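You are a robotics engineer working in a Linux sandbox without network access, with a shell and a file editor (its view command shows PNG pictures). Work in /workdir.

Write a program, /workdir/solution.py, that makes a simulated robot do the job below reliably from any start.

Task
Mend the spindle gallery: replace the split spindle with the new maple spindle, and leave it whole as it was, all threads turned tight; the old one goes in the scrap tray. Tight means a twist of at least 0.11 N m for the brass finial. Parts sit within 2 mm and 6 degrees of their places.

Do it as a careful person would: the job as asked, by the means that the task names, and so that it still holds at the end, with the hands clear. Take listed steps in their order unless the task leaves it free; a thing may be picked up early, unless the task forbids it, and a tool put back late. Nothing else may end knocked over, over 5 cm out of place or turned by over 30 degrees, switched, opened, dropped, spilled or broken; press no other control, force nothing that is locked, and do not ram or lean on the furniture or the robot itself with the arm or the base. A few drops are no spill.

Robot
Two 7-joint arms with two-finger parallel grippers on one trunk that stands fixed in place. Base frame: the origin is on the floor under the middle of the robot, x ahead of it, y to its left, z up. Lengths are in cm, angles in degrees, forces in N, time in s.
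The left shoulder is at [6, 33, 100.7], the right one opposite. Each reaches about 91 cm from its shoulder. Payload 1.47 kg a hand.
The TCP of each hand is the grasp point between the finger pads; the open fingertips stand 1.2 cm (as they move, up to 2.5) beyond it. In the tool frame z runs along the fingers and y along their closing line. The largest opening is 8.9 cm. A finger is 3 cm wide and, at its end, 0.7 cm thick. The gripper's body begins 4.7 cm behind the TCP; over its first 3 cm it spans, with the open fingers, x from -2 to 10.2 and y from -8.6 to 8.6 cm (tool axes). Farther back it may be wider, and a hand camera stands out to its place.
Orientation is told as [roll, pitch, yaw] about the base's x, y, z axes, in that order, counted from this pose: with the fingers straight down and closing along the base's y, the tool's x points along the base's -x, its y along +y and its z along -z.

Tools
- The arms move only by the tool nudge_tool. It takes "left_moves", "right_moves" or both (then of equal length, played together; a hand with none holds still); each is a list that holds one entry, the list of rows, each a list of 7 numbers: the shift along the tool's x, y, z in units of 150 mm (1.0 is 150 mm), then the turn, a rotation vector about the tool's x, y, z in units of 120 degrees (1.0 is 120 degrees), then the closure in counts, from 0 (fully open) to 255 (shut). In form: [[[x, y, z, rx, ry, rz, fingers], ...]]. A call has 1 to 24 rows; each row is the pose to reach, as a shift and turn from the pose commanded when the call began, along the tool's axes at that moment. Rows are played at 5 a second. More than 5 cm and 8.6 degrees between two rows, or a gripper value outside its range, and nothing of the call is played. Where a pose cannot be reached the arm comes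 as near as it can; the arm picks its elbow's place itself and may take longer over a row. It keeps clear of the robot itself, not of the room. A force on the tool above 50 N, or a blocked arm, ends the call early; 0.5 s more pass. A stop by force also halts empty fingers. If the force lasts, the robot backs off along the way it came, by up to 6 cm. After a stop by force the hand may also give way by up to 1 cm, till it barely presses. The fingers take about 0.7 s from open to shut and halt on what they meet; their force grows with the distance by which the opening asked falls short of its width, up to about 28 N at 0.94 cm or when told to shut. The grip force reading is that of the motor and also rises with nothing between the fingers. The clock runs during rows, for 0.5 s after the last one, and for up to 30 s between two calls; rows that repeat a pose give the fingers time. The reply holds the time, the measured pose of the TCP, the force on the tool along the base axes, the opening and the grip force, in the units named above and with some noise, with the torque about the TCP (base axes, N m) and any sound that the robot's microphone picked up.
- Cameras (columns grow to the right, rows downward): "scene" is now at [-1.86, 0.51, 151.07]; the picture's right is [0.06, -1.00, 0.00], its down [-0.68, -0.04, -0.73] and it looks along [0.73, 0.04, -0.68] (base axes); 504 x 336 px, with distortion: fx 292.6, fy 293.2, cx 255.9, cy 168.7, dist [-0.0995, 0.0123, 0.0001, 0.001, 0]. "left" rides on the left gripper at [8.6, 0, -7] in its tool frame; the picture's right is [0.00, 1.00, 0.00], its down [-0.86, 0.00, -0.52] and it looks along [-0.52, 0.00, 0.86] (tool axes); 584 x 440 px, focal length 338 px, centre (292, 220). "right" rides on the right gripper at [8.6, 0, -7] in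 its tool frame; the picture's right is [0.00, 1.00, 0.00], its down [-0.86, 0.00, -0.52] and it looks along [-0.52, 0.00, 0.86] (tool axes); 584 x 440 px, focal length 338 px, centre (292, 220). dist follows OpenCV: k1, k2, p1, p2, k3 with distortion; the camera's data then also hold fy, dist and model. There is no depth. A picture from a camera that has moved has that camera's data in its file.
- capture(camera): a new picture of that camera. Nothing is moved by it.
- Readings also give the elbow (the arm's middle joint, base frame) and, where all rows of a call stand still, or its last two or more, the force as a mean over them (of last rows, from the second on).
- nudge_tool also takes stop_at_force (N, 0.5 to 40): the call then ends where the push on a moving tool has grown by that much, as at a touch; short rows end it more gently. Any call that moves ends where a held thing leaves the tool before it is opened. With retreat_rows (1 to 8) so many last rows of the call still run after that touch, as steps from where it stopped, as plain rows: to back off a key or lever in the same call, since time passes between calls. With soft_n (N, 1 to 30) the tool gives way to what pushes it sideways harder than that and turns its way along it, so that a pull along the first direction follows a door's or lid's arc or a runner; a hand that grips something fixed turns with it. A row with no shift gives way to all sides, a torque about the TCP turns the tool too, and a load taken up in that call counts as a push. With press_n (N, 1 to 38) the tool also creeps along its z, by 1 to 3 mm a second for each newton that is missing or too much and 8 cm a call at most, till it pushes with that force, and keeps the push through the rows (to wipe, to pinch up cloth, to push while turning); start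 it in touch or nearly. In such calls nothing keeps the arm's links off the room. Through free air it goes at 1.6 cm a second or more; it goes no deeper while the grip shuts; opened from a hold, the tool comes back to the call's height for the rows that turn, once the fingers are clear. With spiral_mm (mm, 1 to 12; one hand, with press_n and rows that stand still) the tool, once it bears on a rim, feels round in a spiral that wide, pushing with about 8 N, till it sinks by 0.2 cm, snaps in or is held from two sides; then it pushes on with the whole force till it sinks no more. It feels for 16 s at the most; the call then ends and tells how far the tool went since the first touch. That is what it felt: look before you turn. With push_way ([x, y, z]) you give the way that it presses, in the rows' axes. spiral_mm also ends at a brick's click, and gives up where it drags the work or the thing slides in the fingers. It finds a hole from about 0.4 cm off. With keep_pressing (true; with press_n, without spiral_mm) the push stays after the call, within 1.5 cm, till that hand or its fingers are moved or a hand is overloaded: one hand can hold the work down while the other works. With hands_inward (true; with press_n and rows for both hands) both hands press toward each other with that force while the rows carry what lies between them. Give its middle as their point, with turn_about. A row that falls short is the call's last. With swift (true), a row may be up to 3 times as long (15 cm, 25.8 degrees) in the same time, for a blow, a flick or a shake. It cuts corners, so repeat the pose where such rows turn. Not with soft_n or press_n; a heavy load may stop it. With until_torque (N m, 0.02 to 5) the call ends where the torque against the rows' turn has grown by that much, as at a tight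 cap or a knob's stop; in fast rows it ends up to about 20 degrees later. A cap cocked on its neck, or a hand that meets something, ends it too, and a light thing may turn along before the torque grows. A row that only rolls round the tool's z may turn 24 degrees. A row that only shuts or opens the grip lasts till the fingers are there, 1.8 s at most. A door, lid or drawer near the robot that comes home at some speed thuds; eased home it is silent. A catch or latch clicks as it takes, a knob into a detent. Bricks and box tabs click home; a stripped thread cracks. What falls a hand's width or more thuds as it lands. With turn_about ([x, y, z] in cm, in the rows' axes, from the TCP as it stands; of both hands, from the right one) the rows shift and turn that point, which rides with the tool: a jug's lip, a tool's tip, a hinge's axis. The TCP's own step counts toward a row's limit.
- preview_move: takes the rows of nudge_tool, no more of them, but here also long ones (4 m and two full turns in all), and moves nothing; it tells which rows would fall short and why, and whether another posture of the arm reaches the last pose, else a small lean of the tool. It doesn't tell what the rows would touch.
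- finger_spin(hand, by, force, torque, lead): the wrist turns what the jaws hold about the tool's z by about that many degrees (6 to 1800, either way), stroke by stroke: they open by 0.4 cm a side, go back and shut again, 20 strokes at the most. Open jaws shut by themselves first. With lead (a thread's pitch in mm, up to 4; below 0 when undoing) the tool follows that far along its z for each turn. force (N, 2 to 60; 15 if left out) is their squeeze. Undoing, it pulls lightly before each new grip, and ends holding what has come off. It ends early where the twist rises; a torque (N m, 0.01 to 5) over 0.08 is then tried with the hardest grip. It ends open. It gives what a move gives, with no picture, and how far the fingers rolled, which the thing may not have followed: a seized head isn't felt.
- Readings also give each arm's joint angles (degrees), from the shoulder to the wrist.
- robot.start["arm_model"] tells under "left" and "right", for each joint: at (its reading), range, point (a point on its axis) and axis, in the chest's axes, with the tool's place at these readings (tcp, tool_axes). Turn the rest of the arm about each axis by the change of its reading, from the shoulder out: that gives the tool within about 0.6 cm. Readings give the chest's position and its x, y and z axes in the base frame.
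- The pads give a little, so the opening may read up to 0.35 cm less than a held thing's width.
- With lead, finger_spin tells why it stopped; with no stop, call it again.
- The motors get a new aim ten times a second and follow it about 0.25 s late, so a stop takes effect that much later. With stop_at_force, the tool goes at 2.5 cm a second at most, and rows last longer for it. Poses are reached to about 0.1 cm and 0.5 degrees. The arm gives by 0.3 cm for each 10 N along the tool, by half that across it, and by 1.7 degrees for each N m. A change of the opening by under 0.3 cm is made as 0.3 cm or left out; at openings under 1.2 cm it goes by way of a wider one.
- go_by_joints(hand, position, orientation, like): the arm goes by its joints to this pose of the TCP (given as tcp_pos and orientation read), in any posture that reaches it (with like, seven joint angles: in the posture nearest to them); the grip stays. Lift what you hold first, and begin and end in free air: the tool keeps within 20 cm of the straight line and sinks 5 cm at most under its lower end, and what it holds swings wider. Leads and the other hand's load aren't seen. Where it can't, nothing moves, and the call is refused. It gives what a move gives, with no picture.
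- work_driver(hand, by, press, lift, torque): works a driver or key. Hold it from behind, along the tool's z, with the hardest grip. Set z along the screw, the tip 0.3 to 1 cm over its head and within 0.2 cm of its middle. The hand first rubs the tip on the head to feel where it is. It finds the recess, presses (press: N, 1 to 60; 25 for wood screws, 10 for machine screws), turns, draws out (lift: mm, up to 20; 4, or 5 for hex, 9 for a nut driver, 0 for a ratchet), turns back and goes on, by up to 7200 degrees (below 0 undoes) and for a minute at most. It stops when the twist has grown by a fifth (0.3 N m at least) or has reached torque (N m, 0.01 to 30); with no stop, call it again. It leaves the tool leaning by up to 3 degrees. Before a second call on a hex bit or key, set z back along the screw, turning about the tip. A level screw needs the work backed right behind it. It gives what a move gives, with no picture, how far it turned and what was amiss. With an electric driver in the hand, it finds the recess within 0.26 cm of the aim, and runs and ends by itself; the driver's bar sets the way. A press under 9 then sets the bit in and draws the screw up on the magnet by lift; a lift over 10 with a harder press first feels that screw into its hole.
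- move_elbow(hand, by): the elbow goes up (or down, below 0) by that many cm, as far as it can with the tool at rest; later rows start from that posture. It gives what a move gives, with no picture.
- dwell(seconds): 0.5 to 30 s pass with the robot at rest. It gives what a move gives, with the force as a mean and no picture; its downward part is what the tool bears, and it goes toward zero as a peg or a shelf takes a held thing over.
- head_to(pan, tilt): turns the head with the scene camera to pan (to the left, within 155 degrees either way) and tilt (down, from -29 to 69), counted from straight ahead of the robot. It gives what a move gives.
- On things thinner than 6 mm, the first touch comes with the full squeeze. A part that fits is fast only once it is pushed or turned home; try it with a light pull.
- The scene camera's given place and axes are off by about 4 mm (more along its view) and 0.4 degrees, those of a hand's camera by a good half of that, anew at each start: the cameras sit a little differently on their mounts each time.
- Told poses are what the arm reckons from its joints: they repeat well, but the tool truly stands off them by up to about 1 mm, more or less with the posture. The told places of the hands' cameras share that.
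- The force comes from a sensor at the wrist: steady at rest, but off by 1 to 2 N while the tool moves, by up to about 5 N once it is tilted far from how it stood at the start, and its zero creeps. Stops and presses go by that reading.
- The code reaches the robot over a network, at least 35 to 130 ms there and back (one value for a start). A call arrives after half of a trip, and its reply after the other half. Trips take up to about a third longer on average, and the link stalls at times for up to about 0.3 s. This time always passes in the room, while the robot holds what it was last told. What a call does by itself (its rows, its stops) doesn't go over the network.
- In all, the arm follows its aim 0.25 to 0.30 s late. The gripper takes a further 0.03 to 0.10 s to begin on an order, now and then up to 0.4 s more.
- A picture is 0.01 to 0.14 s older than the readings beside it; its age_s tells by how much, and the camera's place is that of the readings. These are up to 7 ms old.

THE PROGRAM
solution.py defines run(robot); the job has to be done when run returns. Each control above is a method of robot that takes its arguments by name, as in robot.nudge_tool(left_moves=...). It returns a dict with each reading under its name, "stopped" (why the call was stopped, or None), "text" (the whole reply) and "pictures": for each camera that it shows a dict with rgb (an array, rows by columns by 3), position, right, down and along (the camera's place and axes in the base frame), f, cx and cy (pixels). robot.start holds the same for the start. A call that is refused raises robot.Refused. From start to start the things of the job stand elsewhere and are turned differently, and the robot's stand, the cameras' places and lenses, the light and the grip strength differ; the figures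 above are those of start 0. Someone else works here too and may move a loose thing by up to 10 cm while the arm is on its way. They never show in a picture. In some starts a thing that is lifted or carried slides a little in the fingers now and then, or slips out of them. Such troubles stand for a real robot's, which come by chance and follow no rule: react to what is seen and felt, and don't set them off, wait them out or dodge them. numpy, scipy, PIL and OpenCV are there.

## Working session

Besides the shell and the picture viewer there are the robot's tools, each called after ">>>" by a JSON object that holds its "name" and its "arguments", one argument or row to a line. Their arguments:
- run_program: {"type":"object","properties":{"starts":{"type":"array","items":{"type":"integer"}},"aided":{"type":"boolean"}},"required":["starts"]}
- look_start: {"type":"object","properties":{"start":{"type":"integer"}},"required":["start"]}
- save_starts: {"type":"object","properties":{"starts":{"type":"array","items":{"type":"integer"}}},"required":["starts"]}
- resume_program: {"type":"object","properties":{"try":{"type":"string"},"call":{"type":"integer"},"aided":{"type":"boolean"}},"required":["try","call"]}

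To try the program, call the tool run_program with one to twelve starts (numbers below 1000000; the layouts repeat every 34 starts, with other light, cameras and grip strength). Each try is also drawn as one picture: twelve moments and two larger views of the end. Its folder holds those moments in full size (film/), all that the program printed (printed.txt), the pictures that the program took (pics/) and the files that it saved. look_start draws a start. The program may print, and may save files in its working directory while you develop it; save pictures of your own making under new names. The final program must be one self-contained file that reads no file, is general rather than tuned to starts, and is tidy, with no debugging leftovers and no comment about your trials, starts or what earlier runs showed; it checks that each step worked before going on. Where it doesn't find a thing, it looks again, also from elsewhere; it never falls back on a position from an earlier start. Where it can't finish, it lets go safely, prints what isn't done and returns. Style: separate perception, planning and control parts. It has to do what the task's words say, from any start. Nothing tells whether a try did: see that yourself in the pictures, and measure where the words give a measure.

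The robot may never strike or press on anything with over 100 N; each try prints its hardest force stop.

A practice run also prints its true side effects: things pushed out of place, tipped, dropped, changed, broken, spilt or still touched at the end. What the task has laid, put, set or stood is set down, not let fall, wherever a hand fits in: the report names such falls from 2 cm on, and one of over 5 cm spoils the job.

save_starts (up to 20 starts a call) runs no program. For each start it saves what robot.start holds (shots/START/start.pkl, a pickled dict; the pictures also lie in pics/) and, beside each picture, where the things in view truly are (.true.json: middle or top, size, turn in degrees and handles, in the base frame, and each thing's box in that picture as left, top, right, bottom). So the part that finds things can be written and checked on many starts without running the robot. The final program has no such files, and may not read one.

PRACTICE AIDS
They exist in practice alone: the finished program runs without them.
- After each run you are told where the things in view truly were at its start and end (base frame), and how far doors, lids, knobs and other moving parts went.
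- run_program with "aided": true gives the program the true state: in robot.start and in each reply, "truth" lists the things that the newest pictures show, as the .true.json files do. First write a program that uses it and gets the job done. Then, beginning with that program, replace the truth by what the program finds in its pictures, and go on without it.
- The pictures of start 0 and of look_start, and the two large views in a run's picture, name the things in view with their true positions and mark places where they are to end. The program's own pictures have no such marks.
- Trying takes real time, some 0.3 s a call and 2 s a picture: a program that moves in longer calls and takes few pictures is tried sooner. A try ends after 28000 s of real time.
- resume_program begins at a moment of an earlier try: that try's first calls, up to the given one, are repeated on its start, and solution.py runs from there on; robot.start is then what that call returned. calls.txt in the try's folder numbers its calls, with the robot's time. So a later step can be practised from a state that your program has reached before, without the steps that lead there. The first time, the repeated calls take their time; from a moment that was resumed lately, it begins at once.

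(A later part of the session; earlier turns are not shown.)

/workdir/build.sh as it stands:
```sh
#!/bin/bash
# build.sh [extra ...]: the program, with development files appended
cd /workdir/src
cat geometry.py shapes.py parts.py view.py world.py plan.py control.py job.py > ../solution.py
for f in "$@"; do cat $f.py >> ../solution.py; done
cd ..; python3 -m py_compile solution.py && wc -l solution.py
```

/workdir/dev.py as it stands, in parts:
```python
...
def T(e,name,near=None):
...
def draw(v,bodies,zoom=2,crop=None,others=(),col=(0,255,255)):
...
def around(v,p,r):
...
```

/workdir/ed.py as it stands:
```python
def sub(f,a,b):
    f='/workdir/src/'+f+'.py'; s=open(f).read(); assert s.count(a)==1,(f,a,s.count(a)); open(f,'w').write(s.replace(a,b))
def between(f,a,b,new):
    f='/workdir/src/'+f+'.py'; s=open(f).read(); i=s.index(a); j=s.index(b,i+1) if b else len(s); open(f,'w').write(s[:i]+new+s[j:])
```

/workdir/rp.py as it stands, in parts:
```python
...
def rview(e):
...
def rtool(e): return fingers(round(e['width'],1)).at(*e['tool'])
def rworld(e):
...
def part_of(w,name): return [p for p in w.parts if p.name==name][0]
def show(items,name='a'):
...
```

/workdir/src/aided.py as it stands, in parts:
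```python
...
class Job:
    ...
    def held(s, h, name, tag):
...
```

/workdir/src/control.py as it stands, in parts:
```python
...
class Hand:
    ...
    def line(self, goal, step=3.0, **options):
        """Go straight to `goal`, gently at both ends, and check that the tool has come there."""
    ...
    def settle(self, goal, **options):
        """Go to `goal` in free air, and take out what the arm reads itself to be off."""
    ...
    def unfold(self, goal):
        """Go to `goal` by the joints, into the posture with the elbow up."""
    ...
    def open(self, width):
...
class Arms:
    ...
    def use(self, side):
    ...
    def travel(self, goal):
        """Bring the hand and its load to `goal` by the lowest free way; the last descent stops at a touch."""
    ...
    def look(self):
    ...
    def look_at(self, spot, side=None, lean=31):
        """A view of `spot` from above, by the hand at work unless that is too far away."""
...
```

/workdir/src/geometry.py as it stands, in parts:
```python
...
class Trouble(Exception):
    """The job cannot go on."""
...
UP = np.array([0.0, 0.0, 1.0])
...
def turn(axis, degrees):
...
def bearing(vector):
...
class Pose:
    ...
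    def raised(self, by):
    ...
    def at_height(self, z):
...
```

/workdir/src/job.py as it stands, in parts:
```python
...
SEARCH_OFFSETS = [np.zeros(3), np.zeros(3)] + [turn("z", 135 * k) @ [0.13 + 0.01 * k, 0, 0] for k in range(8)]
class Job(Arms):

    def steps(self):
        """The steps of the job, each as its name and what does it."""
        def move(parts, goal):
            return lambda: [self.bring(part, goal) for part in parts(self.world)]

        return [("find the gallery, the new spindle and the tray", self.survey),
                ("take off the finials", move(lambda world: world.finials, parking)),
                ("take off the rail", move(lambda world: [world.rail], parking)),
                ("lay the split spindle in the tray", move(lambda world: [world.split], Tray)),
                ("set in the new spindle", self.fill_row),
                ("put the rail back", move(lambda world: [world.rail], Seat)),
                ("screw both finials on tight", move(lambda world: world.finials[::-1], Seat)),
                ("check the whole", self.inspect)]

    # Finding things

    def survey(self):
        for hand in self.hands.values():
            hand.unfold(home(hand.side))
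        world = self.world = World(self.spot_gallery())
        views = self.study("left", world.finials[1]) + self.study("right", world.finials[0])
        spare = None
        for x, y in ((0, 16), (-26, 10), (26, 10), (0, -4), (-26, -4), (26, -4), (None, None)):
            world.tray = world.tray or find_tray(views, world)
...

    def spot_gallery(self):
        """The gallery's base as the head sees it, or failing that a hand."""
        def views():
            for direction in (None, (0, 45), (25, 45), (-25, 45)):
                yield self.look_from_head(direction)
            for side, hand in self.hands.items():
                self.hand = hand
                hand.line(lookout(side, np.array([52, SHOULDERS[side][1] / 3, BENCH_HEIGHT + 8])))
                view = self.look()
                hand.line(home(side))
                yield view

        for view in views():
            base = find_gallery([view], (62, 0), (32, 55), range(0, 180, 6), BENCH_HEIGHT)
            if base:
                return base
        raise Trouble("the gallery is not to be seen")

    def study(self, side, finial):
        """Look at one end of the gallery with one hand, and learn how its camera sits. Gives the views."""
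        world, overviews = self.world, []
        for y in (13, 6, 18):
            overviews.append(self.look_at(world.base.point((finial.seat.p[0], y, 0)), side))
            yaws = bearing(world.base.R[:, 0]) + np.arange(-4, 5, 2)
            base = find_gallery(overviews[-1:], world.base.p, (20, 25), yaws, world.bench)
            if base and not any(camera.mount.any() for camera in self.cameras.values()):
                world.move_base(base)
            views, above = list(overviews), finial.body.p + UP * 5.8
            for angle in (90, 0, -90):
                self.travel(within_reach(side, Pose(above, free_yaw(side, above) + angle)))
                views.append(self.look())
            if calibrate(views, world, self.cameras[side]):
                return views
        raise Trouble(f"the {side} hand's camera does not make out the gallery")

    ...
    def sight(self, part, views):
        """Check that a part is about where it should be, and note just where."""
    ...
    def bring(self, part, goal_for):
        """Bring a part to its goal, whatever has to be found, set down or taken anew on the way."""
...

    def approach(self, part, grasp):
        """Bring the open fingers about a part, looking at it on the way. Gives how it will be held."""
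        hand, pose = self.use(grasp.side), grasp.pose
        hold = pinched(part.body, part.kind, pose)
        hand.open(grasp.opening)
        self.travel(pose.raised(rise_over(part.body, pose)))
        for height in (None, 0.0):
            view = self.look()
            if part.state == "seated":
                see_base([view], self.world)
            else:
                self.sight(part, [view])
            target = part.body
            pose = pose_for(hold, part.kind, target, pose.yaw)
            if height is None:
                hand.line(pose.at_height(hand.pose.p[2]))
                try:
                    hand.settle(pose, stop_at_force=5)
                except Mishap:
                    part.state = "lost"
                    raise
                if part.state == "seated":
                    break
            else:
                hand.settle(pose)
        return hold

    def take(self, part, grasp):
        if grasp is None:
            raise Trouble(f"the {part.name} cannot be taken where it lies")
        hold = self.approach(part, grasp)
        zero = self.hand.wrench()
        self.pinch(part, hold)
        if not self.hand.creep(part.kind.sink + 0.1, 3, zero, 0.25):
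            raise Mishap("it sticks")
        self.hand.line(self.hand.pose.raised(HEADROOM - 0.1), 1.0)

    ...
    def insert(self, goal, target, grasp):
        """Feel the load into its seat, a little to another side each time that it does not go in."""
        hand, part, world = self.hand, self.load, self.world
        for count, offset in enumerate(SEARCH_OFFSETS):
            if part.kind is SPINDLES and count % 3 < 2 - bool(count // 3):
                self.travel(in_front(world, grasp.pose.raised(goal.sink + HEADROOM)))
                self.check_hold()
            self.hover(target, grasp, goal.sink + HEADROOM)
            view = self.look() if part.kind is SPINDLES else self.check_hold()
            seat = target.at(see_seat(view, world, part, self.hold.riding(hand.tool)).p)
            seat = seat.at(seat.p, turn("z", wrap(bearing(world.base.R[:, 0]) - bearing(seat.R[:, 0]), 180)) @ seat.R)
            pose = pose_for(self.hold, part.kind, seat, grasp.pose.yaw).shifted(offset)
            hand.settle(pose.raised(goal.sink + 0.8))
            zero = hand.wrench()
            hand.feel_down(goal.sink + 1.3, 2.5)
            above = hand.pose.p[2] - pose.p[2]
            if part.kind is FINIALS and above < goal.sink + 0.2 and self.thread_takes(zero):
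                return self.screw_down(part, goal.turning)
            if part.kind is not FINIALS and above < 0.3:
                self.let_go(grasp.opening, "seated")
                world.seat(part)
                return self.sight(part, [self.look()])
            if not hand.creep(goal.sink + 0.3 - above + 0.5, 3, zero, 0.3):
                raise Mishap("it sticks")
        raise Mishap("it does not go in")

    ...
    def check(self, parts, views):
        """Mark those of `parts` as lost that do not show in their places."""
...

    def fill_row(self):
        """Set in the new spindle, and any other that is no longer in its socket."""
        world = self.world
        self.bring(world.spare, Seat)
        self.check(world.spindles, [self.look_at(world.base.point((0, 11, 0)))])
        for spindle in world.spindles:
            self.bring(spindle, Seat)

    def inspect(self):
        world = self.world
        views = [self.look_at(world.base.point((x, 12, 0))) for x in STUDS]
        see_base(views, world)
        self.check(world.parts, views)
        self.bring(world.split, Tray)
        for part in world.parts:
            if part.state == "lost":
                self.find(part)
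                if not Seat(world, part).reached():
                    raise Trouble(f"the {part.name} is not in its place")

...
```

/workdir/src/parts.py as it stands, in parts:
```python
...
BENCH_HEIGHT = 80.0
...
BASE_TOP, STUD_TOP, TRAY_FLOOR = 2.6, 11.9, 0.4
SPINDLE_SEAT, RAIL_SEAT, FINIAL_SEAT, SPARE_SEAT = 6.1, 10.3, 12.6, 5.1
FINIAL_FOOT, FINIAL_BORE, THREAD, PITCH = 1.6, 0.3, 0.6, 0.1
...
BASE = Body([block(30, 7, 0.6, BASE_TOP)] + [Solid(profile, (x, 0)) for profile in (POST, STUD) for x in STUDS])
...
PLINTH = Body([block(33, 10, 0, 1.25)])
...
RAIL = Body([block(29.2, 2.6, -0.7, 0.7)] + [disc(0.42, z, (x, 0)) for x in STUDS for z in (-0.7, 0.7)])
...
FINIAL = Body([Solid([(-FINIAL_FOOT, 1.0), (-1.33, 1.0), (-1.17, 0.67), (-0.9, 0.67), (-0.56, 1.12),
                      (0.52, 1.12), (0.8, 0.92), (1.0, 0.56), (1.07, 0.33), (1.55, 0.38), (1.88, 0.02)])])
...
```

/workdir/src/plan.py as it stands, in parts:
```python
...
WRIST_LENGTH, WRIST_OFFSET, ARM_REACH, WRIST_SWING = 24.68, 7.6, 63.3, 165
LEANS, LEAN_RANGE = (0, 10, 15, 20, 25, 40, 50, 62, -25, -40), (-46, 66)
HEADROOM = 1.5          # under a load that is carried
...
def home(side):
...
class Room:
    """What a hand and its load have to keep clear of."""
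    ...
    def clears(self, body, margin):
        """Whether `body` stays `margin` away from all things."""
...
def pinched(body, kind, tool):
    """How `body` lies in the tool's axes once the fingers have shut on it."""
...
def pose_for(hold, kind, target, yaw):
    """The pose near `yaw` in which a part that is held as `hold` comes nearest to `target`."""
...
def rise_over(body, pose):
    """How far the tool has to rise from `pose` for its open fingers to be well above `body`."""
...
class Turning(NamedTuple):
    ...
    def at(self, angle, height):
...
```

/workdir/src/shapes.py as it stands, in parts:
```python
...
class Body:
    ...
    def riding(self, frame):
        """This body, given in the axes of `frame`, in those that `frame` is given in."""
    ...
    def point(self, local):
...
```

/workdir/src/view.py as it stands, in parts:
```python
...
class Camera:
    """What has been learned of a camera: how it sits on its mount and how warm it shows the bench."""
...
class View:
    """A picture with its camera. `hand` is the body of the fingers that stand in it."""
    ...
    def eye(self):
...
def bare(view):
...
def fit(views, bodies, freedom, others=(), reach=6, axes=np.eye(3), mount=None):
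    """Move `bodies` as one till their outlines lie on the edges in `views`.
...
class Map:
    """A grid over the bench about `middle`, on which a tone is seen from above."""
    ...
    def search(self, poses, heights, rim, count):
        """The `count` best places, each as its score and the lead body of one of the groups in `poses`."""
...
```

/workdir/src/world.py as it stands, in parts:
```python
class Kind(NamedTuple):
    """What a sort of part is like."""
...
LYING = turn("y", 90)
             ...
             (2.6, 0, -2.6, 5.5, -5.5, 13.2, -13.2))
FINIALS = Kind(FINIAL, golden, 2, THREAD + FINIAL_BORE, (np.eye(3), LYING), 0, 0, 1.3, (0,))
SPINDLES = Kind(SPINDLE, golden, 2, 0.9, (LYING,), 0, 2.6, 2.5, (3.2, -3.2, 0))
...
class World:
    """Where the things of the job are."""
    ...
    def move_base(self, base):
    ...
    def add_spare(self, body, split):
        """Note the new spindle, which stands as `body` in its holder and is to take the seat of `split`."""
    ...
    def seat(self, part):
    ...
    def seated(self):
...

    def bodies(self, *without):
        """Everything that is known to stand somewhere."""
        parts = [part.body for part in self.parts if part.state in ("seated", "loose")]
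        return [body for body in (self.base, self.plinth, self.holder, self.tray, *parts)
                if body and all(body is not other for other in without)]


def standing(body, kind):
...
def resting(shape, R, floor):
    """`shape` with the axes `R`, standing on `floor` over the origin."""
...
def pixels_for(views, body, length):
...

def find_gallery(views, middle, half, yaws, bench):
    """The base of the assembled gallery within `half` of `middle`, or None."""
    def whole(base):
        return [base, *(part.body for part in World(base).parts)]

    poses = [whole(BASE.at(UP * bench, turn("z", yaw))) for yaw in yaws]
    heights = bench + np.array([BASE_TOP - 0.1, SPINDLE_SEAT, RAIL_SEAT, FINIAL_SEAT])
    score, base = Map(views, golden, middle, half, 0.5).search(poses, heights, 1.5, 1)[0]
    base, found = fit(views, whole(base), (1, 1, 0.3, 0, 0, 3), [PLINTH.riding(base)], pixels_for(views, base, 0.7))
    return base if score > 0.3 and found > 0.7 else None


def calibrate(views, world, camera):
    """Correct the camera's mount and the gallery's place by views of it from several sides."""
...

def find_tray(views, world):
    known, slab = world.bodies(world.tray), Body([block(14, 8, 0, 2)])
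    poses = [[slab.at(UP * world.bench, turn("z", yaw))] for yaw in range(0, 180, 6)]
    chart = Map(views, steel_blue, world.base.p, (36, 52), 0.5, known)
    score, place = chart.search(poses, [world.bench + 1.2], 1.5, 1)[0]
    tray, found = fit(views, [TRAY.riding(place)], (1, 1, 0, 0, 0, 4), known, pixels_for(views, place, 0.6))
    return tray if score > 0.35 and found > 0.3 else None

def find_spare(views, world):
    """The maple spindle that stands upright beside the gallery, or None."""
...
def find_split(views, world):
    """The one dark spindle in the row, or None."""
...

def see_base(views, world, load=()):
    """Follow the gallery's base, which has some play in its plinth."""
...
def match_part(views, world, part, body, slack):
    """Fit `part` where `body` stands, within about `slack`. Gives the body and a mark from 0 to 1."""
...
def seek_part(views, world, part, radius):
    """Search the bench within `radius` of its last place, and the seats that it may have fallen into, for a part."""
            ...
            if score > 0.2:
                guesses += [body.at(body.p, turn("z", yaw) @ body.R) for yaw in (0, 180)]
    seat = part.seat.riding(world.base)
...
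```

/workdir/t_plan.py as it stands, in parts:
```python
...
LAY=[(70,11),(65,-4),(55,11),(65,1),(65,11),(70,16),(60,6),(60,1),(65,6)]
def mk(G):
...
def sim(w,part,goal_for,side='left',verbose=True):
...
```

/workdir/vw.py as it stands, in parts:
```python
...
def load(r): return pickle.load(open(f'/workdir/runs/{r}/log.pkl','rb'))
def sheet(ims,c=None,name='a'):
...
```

```bash
cd /workdir && cat > t_cal.py <<'E'
from rp import *
L=load('028_start1')
e=L[0]; v=rview(e)
def whole(base): return [base, *(part.body for part in World(base).parts)]
b=find_gallery([v],(62,0),(32,55),range(0,180,6),80); print('head',b.p,bearing(b.R[:,0]))
ims=[draw(v,whole(b),3,around(v,b.p+UP*5,100))]
for i in (1,5,9):
    e=L[i]; e['mount']*=0; v=rview(e)
    poses=[whole(BASE.at(UP*80,turn('z',y))) for y in (86,88,90,92,94)]
    heights = 80 + np.array([BASE_TOP - 0.1, SPINDLE_SEAT, RAIL_SEAT, FINIAL_SEAT])
    s,bb=Map([v],golden,b.p,(20,25),0.5).search(poses,heights,1.5,1)[0]
    b2,f=fit([v],whole(bb),(1,1,0.3,0,0,3),[PLINTH.riding(bb)],pixels_for([v],bb,0.7))
    print(i,s,bb.p,b2.p,f)
    ims.append(draw(v,whole(b2),1))
sheet(ims,name='a')
E
python3 t_cal.py; cat vw.py
```

```text
head [65.23 -5.23 80.02] 90.04933167815467
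1 0.28556135296821594 [65.23 -3.23 80.  ] [65.29 -3.68 80.19] 0.8454390148596233
5 0.47624313831329346 [65.23 -3.23 80.  ] [65.28 -3.27 80.27] 0.7241273385280262
9 0.207779660820961 [65.23 -3.23 80.  ] [65.29 -3.74 80.2 ] 0.8246480446917164
import pickle,sys,cv2,numpy as np
def load(r): return pickle.load(open(f'/workdir/runs/{r}/log.pkl','rb'))
def sheet(ims,c=None,name='a'):
    c=c or (2 if len(ims)<=4 else 3)
    H=max(i.shape[0] for i in ims);W=max(i.shape[1] for i in ims)
    ims=[cv2.copyMakeBorder(i,0,H-i.shape[0],0,W-i.shape[1],0) for i in ims]
    while len(ims)%c: ims.append(ims[0]*0)
    cv2.imwrite(f'/workdir/pics/{name}.png',np.vstack([np.hstack(ims[i:i+c]) for i in range(0,len(ims),c)])[...,::-1])
def lab(im,t):
    im=np.ascontiguousarray(im).copy(); cv2.putText(im,t,(5,18),0,0.55,(255,0,0),2); return im
if __name__=='__main__':
    L=load(sys.argv[1]); sheet([lab(L[int(i)]['pic']['rgb'],i+' '+L[int(i)]['tag']) for i in sys.argv[2:]])
```

View /workdir/pics/a.png

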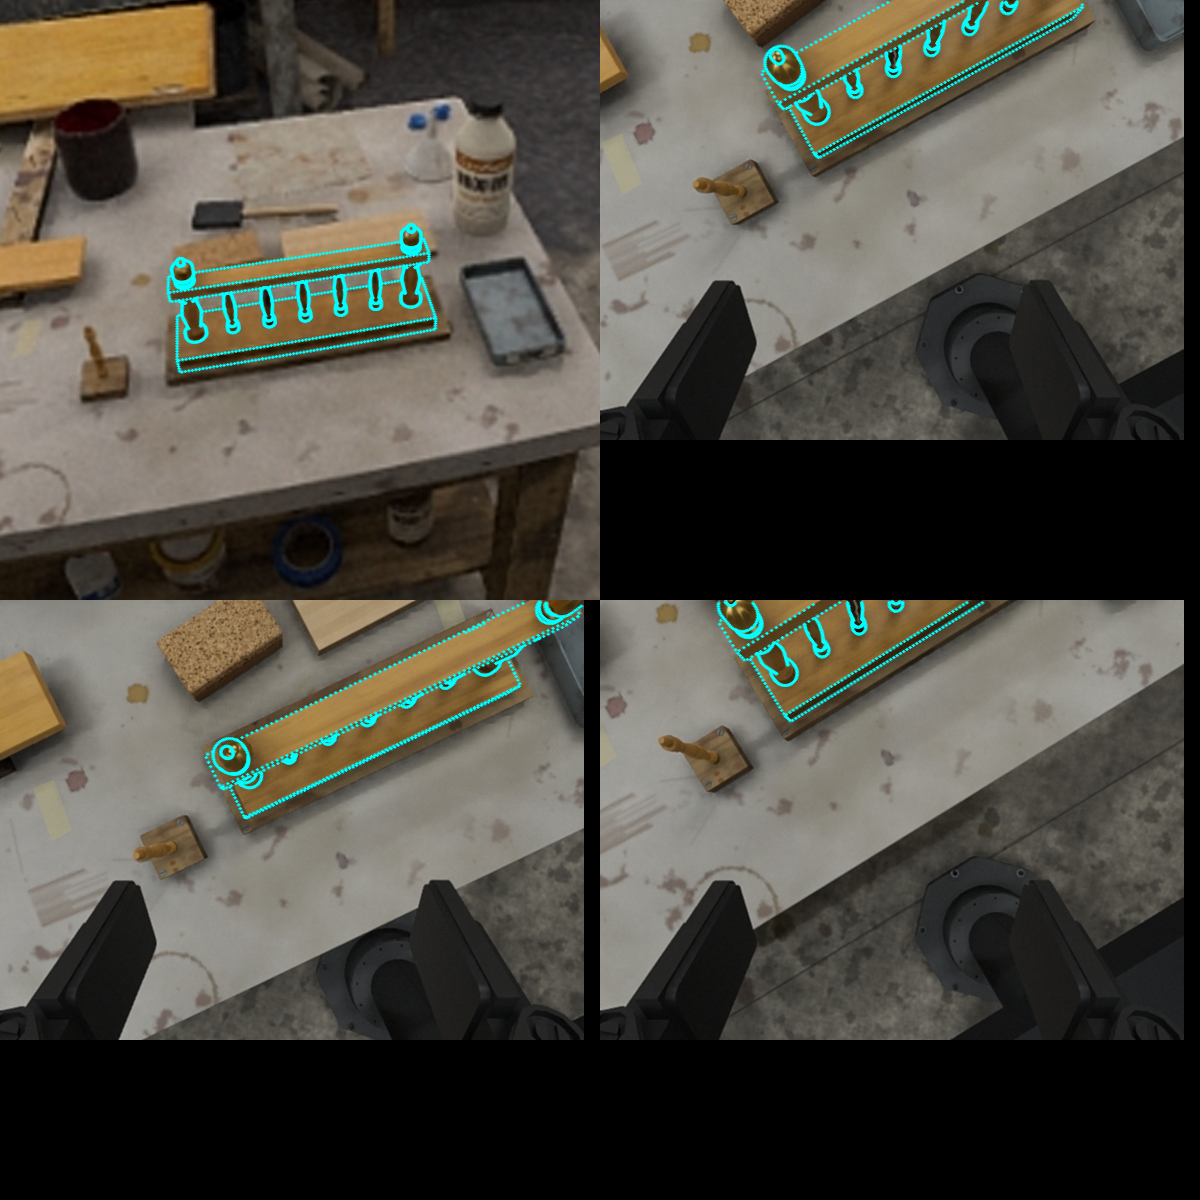

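```bash
cd /workdir && cat > t_cal.py <<'E'
from rp import *
import itertools
rng=np.random.default_rng(0)
def cal2(views,world,camera):
    gallery=lambda:[world.base, *(part.body for part in world.seated())]
    base, found = fit(views, gallery(), (1, 1, 0.5, 0, 0, 1), [world.plinth], 24)
    world.move_base(base)
    return calibrate(views,world,camera)
for run,G,idx in (('028_start1',(65,-4),[5,2,3,4]),('028_start11',(55,11),[1,2,3,4]),('028_start5',(70,16),[1,2,3,4])):
  L=load(run)
  for f in (calibrate,cal2):
    out=[]
    for d in (0.4,0.8,1.2,1.8):
      ok=0
      for a in range(0,360,90):
        cam=Camera(); vs=[]
        for i in idx:
            e=L[i]; pic=dict(e['pic']); pic['rgb']=cv2.imdecode(pic['rgb'],1); vs.append(View(pic,cam,rtool(e)))
        w=World(BASE.at(np.array([*G,80.0])+turn('z',a+20)@[d,0,0],turn('z',90.5)))
        r=f(vs,w,cam); ok+= r and np.linalg.norm(w.base.p[:2]-G)<0.25
      out.append(ok)
    print(run,f.__name__,out,w.base.p,cam.mount)
E
python3 t_cal.py; grep -n "MISHAP" -A32 runs/028_start0/trace.txt | cut -c1-150 | head -60
```

```text
028_start1 calibrate [np.int64(4), np.int64(2), np.int64(0), np.int64(0)] [65.21 -5.67 80.  ] [0.34 0.04 0.14 0.2  0.01 0.06]
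028_start1 cal2 [np.int64(4), np.int64(4), np.int64(3), np.int64(0)] [65.37 -5.27 80.2 ] [ 0.35  0.04  0.13  0.17 -0.02  0.09]
028_start11 calibrate [np.int64(4), np.int64(1), np.int64(0), np.int64(0)] [55.62  9.31 80.  ] [ 0.22  0.04 -0.64  0.08  0.03 -0.02]
028_start11 cal2 [np.int64(4), np.int64(4), np.int64(2), np.int64(0)] [54.9   9.83 79.99] [-0.23  0.1  -0.2   0.23 -0.09  0.04]
028_start5 calibrate [np.int64(4), np.int64(3), np.int64(0), np.int64(0)] [70.62 14.31 80.  ] [-0.17 -0.55  0.07  0.35 -0.17 -0.15]
028_start5 cal2 [np.int64(4), np.int64(4), np.int64(3), np.int64(0)] [69.84 14.44 79.83] [ 0.03  0.07  0.4  -0.07 -0.03 -0.15]
114: 558  758 MISHAP left finial stopped in row 8 (left hand): the held thing left the tool [58.58 36.79 96.05] y270 l0.1 0.0
115- 559  759   let go [58.57 36.8  94.79] lost
116- 566  768   pic 41 bring/find/look_at
117- 569  771   pic 42 bring/find/look_at
118- 569  771   seek left finial 14 [60.23 36.72 81.54] err [-0.27 -0.08  0.56] tilt 0/126
119- 569  771 grasp left finial Seat ('left', '[60.23 36.72 82.76] y270 l0.0', np.float64(4.2))
120- 574  786   pic 43 bring/take/approach
121- 574  786   match left finial mark 0.42 moved [0.2  0.05 0.  ] err [-0.08 -0.04  0.56] tilt 0/126
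122- 577  789   pic 44 bring/take/approach
123- 577  789   match left finial mark 0.44 moved [-0.01  0.22 -0.  ] err [-0.08  0.18  0.55] tilt 0/126
124: 580  792 MISHAP left finial the fingers did not close on the left finial [60.42 36.98 82.75] y270 l0.0 2.81
125- 581  793   let go [60.48 37.   81.73] lost
126- 588  804   pic 45 bring/find/look_at
127- 591  806   pic 46 bring/find/look_at
128- 591  806   seek left finial 14 [59.83 36.74 81.06] err [ 0.05 -0.06 -0.04] tilt 90/90
129- 591  806 grasp left finial Seat None
130- 591  806 grasp left finial Bench None
131- 591  806 grasp left finial Bench ('left', '[59.83 36.74 82.64] y181 l0.0', np.float64(4.2))
132- 596  819   pic 47 bring/take/approach
133- 596  819   match left finial mark 0.83 moved [-0.05  0.01 -0.  ] err [ 0.   -0.04 -0.04] tilt 90/90
134- 599  822   pic 48 bring/take/approach
135- 599  822   match left finial mark 0.78 moved [ 0.   -0.02  0.01] err [ 0.01 -0.07 -0.03] tilt 90/90
136- 608  830   pic 49 bring/put/check_hold
137- 608  830   hold left finial [-0.05  0.09  0.07] err [-0.04 -0.1  -0.09] tilt 91/90
138- 608  830 set_down [58.57 36.83 81.06] [58.57 36.87 82.71] y270 l0.6
139- 612  834   pic 50 bring/put/set_down/check_hold
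140- 612  834   hold left finial [-0.11  0.04  0.  ] err [ 0.06 -0.21 -0.07] tilt 90/89
141- 629  848   let go [58.61 36.81 81.03] loose
142- 632  852   pic 51 bring/put/set_down
143- 632  852   match left finial mark 0.81 moved [0.04 0.01 0.  ] err [ 0.05 -0.15 -0.07] tilt 90/90
144- 632  852 grasp left finial Seat None
145- 632  852 grasp left finial Bench ('left', '[58.66 38.26 82.6 ] y89 l62.0', np.float64(4.2))
146- 638  862   pic 52 bring/take/approach
147- 638  862   match left finial mark 0.82 moved [0.02 0.07 0.  ] err [ 0.06 -0.08 -0.06] tilt 90/90
148- 641  864   pic 53 bring/take/approach
149- 641  864   match left finial mark 0.82 moved [-0.01  0.01 -0.  ] err [ 0.05 -0.07 -0.06] tilt 90/90
150- 650  873   pic 54 bring/put/check_hold
151- 650  873   hold left finial [-0.05 -0.04  0.14] err [ 0.08 -0.17 -0.16] tilt 90/90
152- 650  873 set_down [58.57 36.83 81.54] [58.57 38.52 83.06] y270 l-28.3
153- 656  882   pic 55 bring/put/set_down/check_hold
154- 656  882   hold left finial [-0.02  0.08 -0.09] err [ 0.09 -0.13 -0.01] tilt 0/0
155- 672  897   let go [58.55 36.87 81.56] loose
156- 675  900   pic 56 bring/put/set_down
```

```bash
cd /workdir && grep -n "rail" -A0 runs/028_start11/trace.txt | cut -c1-140; grep "pic .*\(approach\|check_hold\|insert\)" runs/028_start11/trace.txt | cut -c1-80 | sed -n 7,30p
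```

```text
32: 199  312 BRING rail parking seated
33: 199  312 grasp rail Bench ('left', '[54.87  8.47 92.56] y90 l25.0', np.float64(4.6))
--
36: 222  338   hold rail [0.02 0.11 0.05] err [-0.09 -0.25 -0.09] tilt 0/0
--
39: 226  346   hold rail [ 0.    0.14 -0.06] err [-0.11 -0.27 -0.07] tilt 0/0
--
42: 245  362   match rail mark 0.87 moved [-0.13  0.01  0.01] err [-0.08 -0.25 -0.1 ] tilt 0/0
--
86: 368  503 BRING rail Seat loose
87: 368  503 grasp rail Seat ('left', '[43.32 14.4  82.99] y90 l25.0', np.float64(4.6))
--
89: 373  516   match rail mark 0.87 moved [ 0.02 -0.03  0.  ] err [-0.06 -0.28 -0.1 ] tilt 0/0
--
91: 377  520   match rail mark 0.89 moved [-0.03 -0.    0.02] err [-0.09 -0.28 -0.08] tilt 0/0
--
93: 394  535   hold rail [0.07 0.08 0.01] err [-0.07 -0.21 -0.03] tilt 0/0
--
96: 398  540   hold rail [0.02 0.08 0.06] err [-0.06 -0.37 -0.01] tilt 0/0
--
103: 469  611   match rail mark 0.83 moved [-0.12 -0.08  0.  ] err [-0.08 -0.29 -0.14] tilt 0/0
--
152: 735 1031   match rail mark 0.94 moved [-0.04 -0.04 -0.02] err [-0.06  0.03 -0.15] tilt 0/0
 205  322   pic 17 bring/take/approach
 222  338   pic 18 bring/put/check_hold
 226  346   pic 19 bring/put/set_down/check_hold
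 251  372   pic 21 bring/take/approach
 261  384   pic 22 bring/put/check_hold
 267  394   pic 23 bring/put/set_down/check_hold
 298  429   pic 26 fill_row/bring/take/approach
 303  435   pic 27 fill_row/bring/take/approach
 312  443   pic 28 fill_row/bring/put/check_hold
 316  447   pic 29 bring/put/insert/check_hold
 320  451   pic 30 bring/put/insert
 363  495   pic 31 bring/put/insert
 373  516   pic 33 bring/take/approach
 377  520   pic 34 bring/take/approach
 394  535   pic 35 bring/put/check_hold
 398  540   pic 36 bring/put/insert/check_hold
 469  611   pic 37 bring/put/insert
 475  624   pic 38 bring/take/approach
 481  630   pic 39 bring/take/approach
 490  638   pic 40 bring/put/check_hold
 494  643   pic 41 bring/put/insert/check_hold
 595  806   pic 42 bring/put/insert/screw_down
 602  826   pic 43 bring/take/approach
 606  830   pic 44 bring/take/approach
```

```bash
cd /workdir && cat > t1.py <<'E'
from rp import *
L=load('028_start11'); ims=[]
for i in (17,33,34,36):
    e=L[i]; v=rview(e); w=rworld(e)
    b=w.rail.body if not e['hold'] else RAIL.at(*e['hold']).riding(rtool(e))
    ims.append(lab(v.picture['rgb'],str(i))); 
    print(i,b.p,w.base.p,e['mount'],[ (t['name'],t.get('centre')) for t in e['truth'] if 'rail' in t['name'] or 'base' in t['name']])
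sheet(ims)
E
python3 t1.py; sed -n 93,104p runs/028_start11/trace.txt | cut -c1-150
```

```text
17 [54.87 10.92 90.16] [54.87 10.92 79.86] [-0.23  0.08 -0.18  0.21 -0.08 -0.02] [('gallery rail', [55.0, 11.0, 90.3]), ('gallery base', [55.0, 11.0, 86.3])]
33 [43.32 16.85 80.6 ] [54.9  10.86 79.86] [-0.23  0.08 -0.18  0.21 -0.08 -0.02] [('gallery rail', [43.4, 17.1, 80.7]), ('gallery base', [55.0, 11.0, 86.3])]
34 [43.34 16.82 80.6 ] [54.9  10.86 79.86] [-0.23  0.08 -0.18  0.21 -0.08 -0.02] [('gallery rail', [43.4, 17.1, 80.7]), ('gallery base', [55.0, 11.0, 86.3])]
36 [54.92 10.87 94.03] [54.9  10.86 79.86] [-0.23  0.08 -0.18  0.21 -0.08 -0.02] [('gallery rail', [54.9, 11.2, 94.0]), ('gallery base', [55.0, 11.0, 86.3])]
 394  535   hold rail [0.07 0.08 0.01] err [-0.07 -0.21 -0.03] tilt 0/0
 394  535 insert [54.9  10.86 90.16] [54.91  8.48 92.54] y90 l25.1
 398  540   pic 36 bring/put/insert/check_hold
 398  540   hold rail [0.02 0.08 0.06] err [-0.06 -0.37 -0.01] tilt 0/0
 398  540   seat [54.85 10.8  90.16] base [54.85 10.8  79.86] 90.15
 466  609       [ 0.    0.   -0.9   0.    0.59 -0.32  0.83 -0.09 -0.08  0.05]
 466  609       [ 0.    0.   -1.5   0.    0.08 -1.6   0.71 -0.02 -0.03  0.02]
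 466  609       [ 0.   -0.05 -3.2   0.   -0.37 -0.34  2.26 -0.21 -0.07 -0.01]
 466  609   let go [54.85 10.68 90.25] seated
 469  611   pic 37 bring/put/insert
 469  611   match rail mark 0.83 moved [-0.12 -0.08  0.  ] err [-0.08 -0.29 -0.14] tilt 0/0
 469  611 BRING left finial Seat loose
```

View /workdir/pics/a.png

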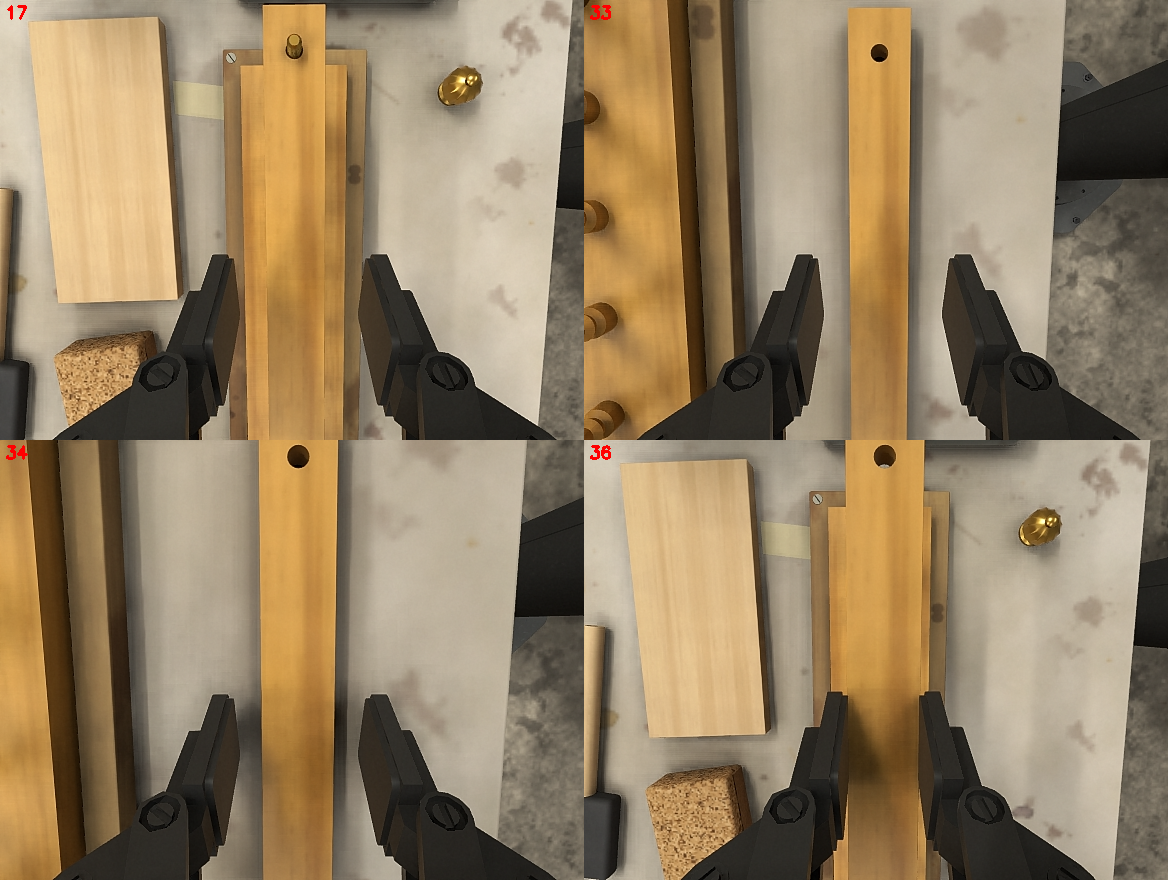

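```bash
cd /workdir && cat > e1.py <<'E'
from ed import *
sub('world','''FINIALS = Kind(FINIAL, golden, 2, THREAD + FINIAL_BORE, (np.eye(3), LYING), 0, 0, 1.3, (0,))''',
'''FINIALS = Kind(FINIAL, golden, 2, THREAD + FINIAL_BORE, (np.eye(3), LYING, turn("y", 126)), 0, 0, 1.3, (0,))''')
between('world','def find_gallery','def find_tray','''def find_gallery(views, middle, half, yaws):
    """The base of the assembled gallery within `half` of `middle`, or None."""
    poses = [World(BASE.at(UP * BENCH_HEIGHT, turn("z", yaw))).gallery() for yaw in yaws]
    heights = BENCH_HEIGHT + np.array([BASE_TOP - 0.1, SPINDLE_SEAT, RAIL_SEAT, FINIAL_SEAT])
    score, base = Map(views, golden, middle, half, 0.5).search(poses, heights, 1.5, 1)[0]
    guess = World(base)
    base, found = fit(views, guess.gallery(), (1, 1, 0, 0, 0, 3), [guess.plinth], pixels_for(views, base, 0.7))
    return base if score > 0.2 and found > 0.65 else None


def calibrate(views, world, camera):
    """Correct the camera's mount and the gallery's place by views of it from several sides."""
    guess = World(fit(views, world.gallery(), (1, 1, 0, 0, 0, 1), [world.plinth], 22)[0])
    base, found = fit(views, guess.gallery(), (0.5, 0.5, 0.12, 0, 0, 1), [guess.plinth], 12, mount=camera.mount)
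    if found < 0.55:
        camera.mount[:] = 0
        return False
    world.move_base(base)
    return True


''')
sub('world','''    def bodies(self, *without):''','''    def gallery(self):
        return [self.base, *(part.body for part in self.seated())]

    def bodies(self, *without):''')
sub('world','''def see_base(views''','''def take_stock(views, world):
    """Note the tray, the new spindle, the split one and where the bench is bare. False if one does not show."""
    world.tray = find_tray(views, world)
    spare, split = find_spare(views, world), find_split(views, world)
    if not (world.tray and spare and split):
        return False
    world.add_spare(spare, split)
    world.chart = Map(views, bare, world.base.p, (36, 52), 0.5, world.bodies())
    return True


def see_base(views''')
between('job','    def steps(self)','    def spot_gallery','''    def steps(self):
        return [("find the gallery, the new spindle and the tray", self.survey),
                ("take off the finials and the rail", self.take_apart),
                ("lay the split spindle in the tray", self.scrap),
                ("set in the new spindle", self.fill_row),
                ("put the rail back", self.cap),
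                ("screw both finials on tight", self.fasten),
                ("check the whole", self.inspect)]

    # Finding things

    def survey(self):
        for hand in self.hands.values():
            hand.unfold(home(hand.side))
        world = self.world = World(self.spot_gallery())
        views = self.study("left", world.finials[1]) + self.study("right", world.finials[0])
        spots = [(0, 16), (-26, 10), (26, 10), (0, -4), (-26, -4), (26, -4)]
        while not take_stock(views, world):
            if not spots:
                raise Trouble("the tray, the new spindle or the split one is not to be seen")
            views.append(self.look_at(world.base.point((*spots.pop(0), 0))))

''')
sub('job','range(0, 180, 6), BENCH_HEIGHT)','range(0, 180, 6))')
between('job','        for y in (13, 6, 18):','            views, above','''        for y in (9, 4, 14):
            overviews.append(self.look_at(world.base.point((finial.seat.p[0], y, 0)), side))
            yaws = bearing(world.base.R[:, 0]) + np.arange(-4, 5, 2)
            world.move_base(find_gallery(overviews[-1:], world.base.p, (20, 25), yaws) or world.base)
''')
between('job','    def approach(self','    def take(self','''    def approach(self, part, grasp):
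        """Bring the open fingers about a part, looking at it on the way. Gives how it will be held."""
        hand, hold = self.use(grasp.side), pinched(part.body, part.kind, grasp.pose)

        def aim():
            if part.state == "seated":
                see_base([self.look()], self.world)
            else:
                self.sight(part, [self.look()])
            return pose_for(hold, part.kind, part.body, grasp.pose.yaw)

        hand.open(grasp.opening)
        self.travel(grasp.pose.raised(rise_over(part.body, grasp.pose)))
        pose = aim()
        hand.line(pose.at_height(hand.pose.p[2]))
        try:
            hand.settle(pose, stop_at_force=5)
        except Mishap:
            part.state = "lost"
            raise
        if part.state == "loose":
            hand.settle(aim())
        return hold

''')
sub('job','''        for count, offset in enumerate(SEARCH_OFFSETS):
            if part.kind is SPINDLES and count % 3 < 2 - bool(count // 3):
''','''        for offset in SEARCH_OFFSETS:
            if part.kind is SPINDLES:       # it stands out better against the bench than against the gallery
''')
between('job','    def fill_row(self)','    def inspect','''    def take_apart(self):
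        for part in (*self.world.finials, self.world.rail):
            self.bring(part, parking)

    def scrap(self):
        self.bring(self.world.split, Tray)

    def fill_row(self):
        """Set in the new spindle, and any other that is no longer in its socket."""
        world = self.world
        self.bring(world.spare, Seat)
        self.check(world.spindles, [self.look_at(world.base.point((0, 11, 0)))])
        for spindle in world.spindles:
            self.bring(spindle, Seat)

    def cap(self):
        self.bring(self.world.rail, Seat)

    def fasten(self):
        for finial in self.world.finials[::-1]:
            self.bring(finial, Seat)

''')
sub('world','''                guesses += [body.at(body.p, turn("z", yaw) @ body.R) for yaw in (0, 180)]''',
'''                step = 360 if standing(body, part.kind) else 30 if part.kind is FINIALS else 180
                guesses += [body.at(body.p, turn("z", yaw) @ body.R) for yaw in range(0, 360, step)]''')
E
python3 e1.py && ./build.sh log && cat > t1.py <<'E'
from rp import *
L=load('028_start0')
for idx in ((41,42),(45,46)):
    vs=[rview(L[i]) for i in idx]; w=rworld(L[idx[-1]]); p=part_of(w,'left finial'); t=time.time()
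    b=seek_part(vs,w,p,14); print(b.p,b.R[:,2],match_part(vs,w,p,b,0.4)[1],time.time()-t,T(L[idx[-1]],'brass finial',b.p))
import t_plan as tp
for G in tp.LAY[:3]+tp.LAY[5:6]:
  for yaw in (0,50,100,200,290):
    w=tp.mk(G); p=w.finials[1]; b=resting(FINIAL,turn('z',yaw)@turn('y',126),0); p.body=b.at(b.p+w.base.point((22,10,0))); p.state='loose'
    print(G,yaw,tp.sim(w,p,tp.Seat,verbose=False))
E
python3 t1.py
```

```text
1727 solution.py
[60.45 36.71 81.15] [ 0.81  0.01 -0.59] 0.8915862766803436 3.110908269882202 {'name': 'brass finial', 'centre': [60.5, 36.8, 81.1], 'size': [2.3, 2.3, 3.5], 'yaw': -81.0, 'tilt': 126, 'foot_top_z': [78.9, 83.3]}
[59.83 36.74 81.06] [1.   0.01 0.  ] 0.8881652920247837 3.135371208190918 {'name': 'brass finial', 'centre': [59.9, 36.8, 81.1], 'size': [2.3, 2.3, 3.5], 'yaw': -89.0, 'tilt': 90, 'foot_top_z': [79.7, 82.5]}
  !! left finial no grasp
(70, 11) 0 None
  !! left finial no grasp
(70, 11) 50 None
(70, 11) 100 left
(70, 11) 200 left
(70, 11) 290 left
  !! left finial no grasp
(65, -4) 0 None
  !! left finial no grasp
(65, -4) 50 None
(65, -4) 100 left
(65, -4) 200 left
(65, -4) 290 left
  !! left finial no grasp
(55, 11) 0 None
  !! left finial no grasp
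(55, 11) 50 None
(55, 11) 100 left
(55, 11) 200 left
(55, 11) 290 left
  !! left finial no grasp
(70, 16) 0 None
  !! left finial no grasp
(70, 16) 50 None
(70, 16) 100 left
(70, 16) 200 left
(70, 16) 290 left
```

```bash
cd /workdir && python3 - <<'E'
from ed import *
sub('plan','LEANS, LEAN_RANGE = (0, 10, 15, 20, 25, 40, 50, 62, -25, -40), (-46, 66)','LEANS, LEAN_RANGE = (0, 10, 15, 20, 25, 40, 50, 62, -10, -20, -30, -40), (-46, 66)')
E
cat > t_drop.py <<'E'
"""t_drop.py kind n seed: planner on random drop poses"""
from dev import *
import t_plan as tp
from t_plan import *
kind,n,seed=sys.argv[1],int(sys.argv[2]),int(sys.argv[3]); rng=np.random.default_rng(seed); bad=0
for k in range(n):
    G=LAY[rng.integers(9)]; w=mk(G)
    def park(p,x,y=11.5): p.body=resting(p.kind.shape,w.base.R,0); p.body=p.body.at(p.body.p+w.base.point((x,y,0))); p.state='loose'
    park(w.finials[0],-14); park(w.finials[1],26)
    p,goal={'f':(w.finials[rng.integers(2)],Seat),'r':(w.rail,Seat),'s':(w.spare,Seat),'o':(w.split,Tray)}[kind]
    if kind in 'so': park(w.rail,6)
    if kind!='o': w.split.state='lost'
    if kind in 'fr': w.seat(w.spare)
    if kind=='f': p.state='lost'
    while True:
        R=p.kind.rests[rng.integers(len(p.kind.rests))] if kind!='r' else turn('x',rng.choice([0,90,180,270]))
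        yaw=rng.uniform(0,360) if kind!='r' else rng.normal(0,12)+rng.choice([0,180])
        xy=(rng.uniform(-25,30),rng.uniform(-9,16)) if kind!='r' else (rng.uniform(-8,14),rng.uniform(5,16))
        b=resting(p.kind.shape,w.base.R@turn('z',yaw)@R,0); b=b.at(b.p+w.base.point((*xy,0))); p.state='lost'
        if Room(w).clears(b,0.05): break
    p.body=b; p.state='loose'; t=time.time()
    r=sim(w,p,goal,verbose=False)
    if not r or time.time()-t>20: bad+=not r; print(G,p.name,np.round(xy,1),'yaw %.0f'%yaw,'tilt %.0f'%np.degrees(np.arccos(b.R[2,2])),r,'%.0fs'%(time.time()-t))
print(kind,'bad',bad,'of',n)
E
(python3 t_drop.py f 60 0 > /tmp/f.txt &  python3 t_drop.py s 40 0 > /tmp/s.txt; wait); grep -v '!!' /tmp/f.txt /tmp/s.txt
```

```text
/tmp/f.txt:(70, 16) left finial [-24.8  12.4] yaw 294 tilt 90 None 1s
/tmp/f.txt:(60, 6) right finial [12.7  7.3] yaw 353 tilt 90 None 2s
/tmp/f.txt:(65, 6) left finial [-17.6   9. ] yaw 140 tilt 126 None 1s
/tmp/f.txt:(55, 11) right finial [18.8 -3.2] yaw 162 tilt 126 None 1s
/tmp/f.txt:(65, 11) right finial [-3.7 -7.4] yaw 64 tilt 90 None 1s
/tmp/f.txt:(65, -4) right finial [18.4 -6.7] yaw 183 tilt 90 None 7s
/tmp/f.txt:(65, 11) left finial [19.  -0.9] yaw 284 tilt 126 None 1s
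/tmp/f.txt:(65, 1) right finial [ 6.3 11.6] yaw 256 tilt 90 None 8s
/tmp/f.txt:(70, 11) right finial [ 5.7 -8.7] yaw 80 tilt 90 None 0s
/tmp/f.txt:(65, -4) left finial [ 8.6 -7.2] yaw 233 tilt 90 None 0s
/tmp/f.txt:(55, 11) left finial [17.8 -4.7] yaw 82 tilt 126 None 0s
/tmp/f.txt:f bad 11 of 60
/tmp/s.txt:(70, 11) new spindle [26.1 -7.3] yaw 185 tilt 90 None 0s
/tmp/s.txt:(70, 11) new spindle [ 3.8 -6.8] yaw 189 tilt 90 None 0s
/tmp/s.txt:(70, 16) new spindle [22.8  6.9] yaw 25 tilt 90 None 1s
/tmp/s.txt:(65, 6) new spindle [19.4  3.2] yaw 71 tilt 90 None 0s
/tmp/s.txt:(65, -4) new spindle [23.3 -6.8] yaw 152 tilt 90 None 1s
/tmp/s.txt:(55, 11) new spindle [-16.   13.1] yaw 9 tilt 90 None 1s
/tmp/s.txt:(65, -4) new spindle [14.2  8.9] yaw 4 tilt 90 None 1s
/tmp/s.txt:(65, 6) new spindle [-15.2   9.7] yaw 296 tilt 90 None 1s
/tmp/s.txt:(60, 6) new spindle [17.8 -4.7] yaw 82 tilt 90 None 0s
/tmp/s.txt:(70, 11) new spindle [21.4 -7. ] yaw 154 tilt 90 None 0s
/tmp/s.txt:(65, 1) new spindle [-17.1  -8.7] yaw 207 tilt 90 None 0s
/tmp/s.txt:(70, 16) new spindle [20.7 -2.5] yaw 279 tilt 90 None 0s
/tmp/s.txt:s bad 12 of 40
```

```bash
cd /workdir && ./build.sh log
```

```text
1727 solution.py
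```

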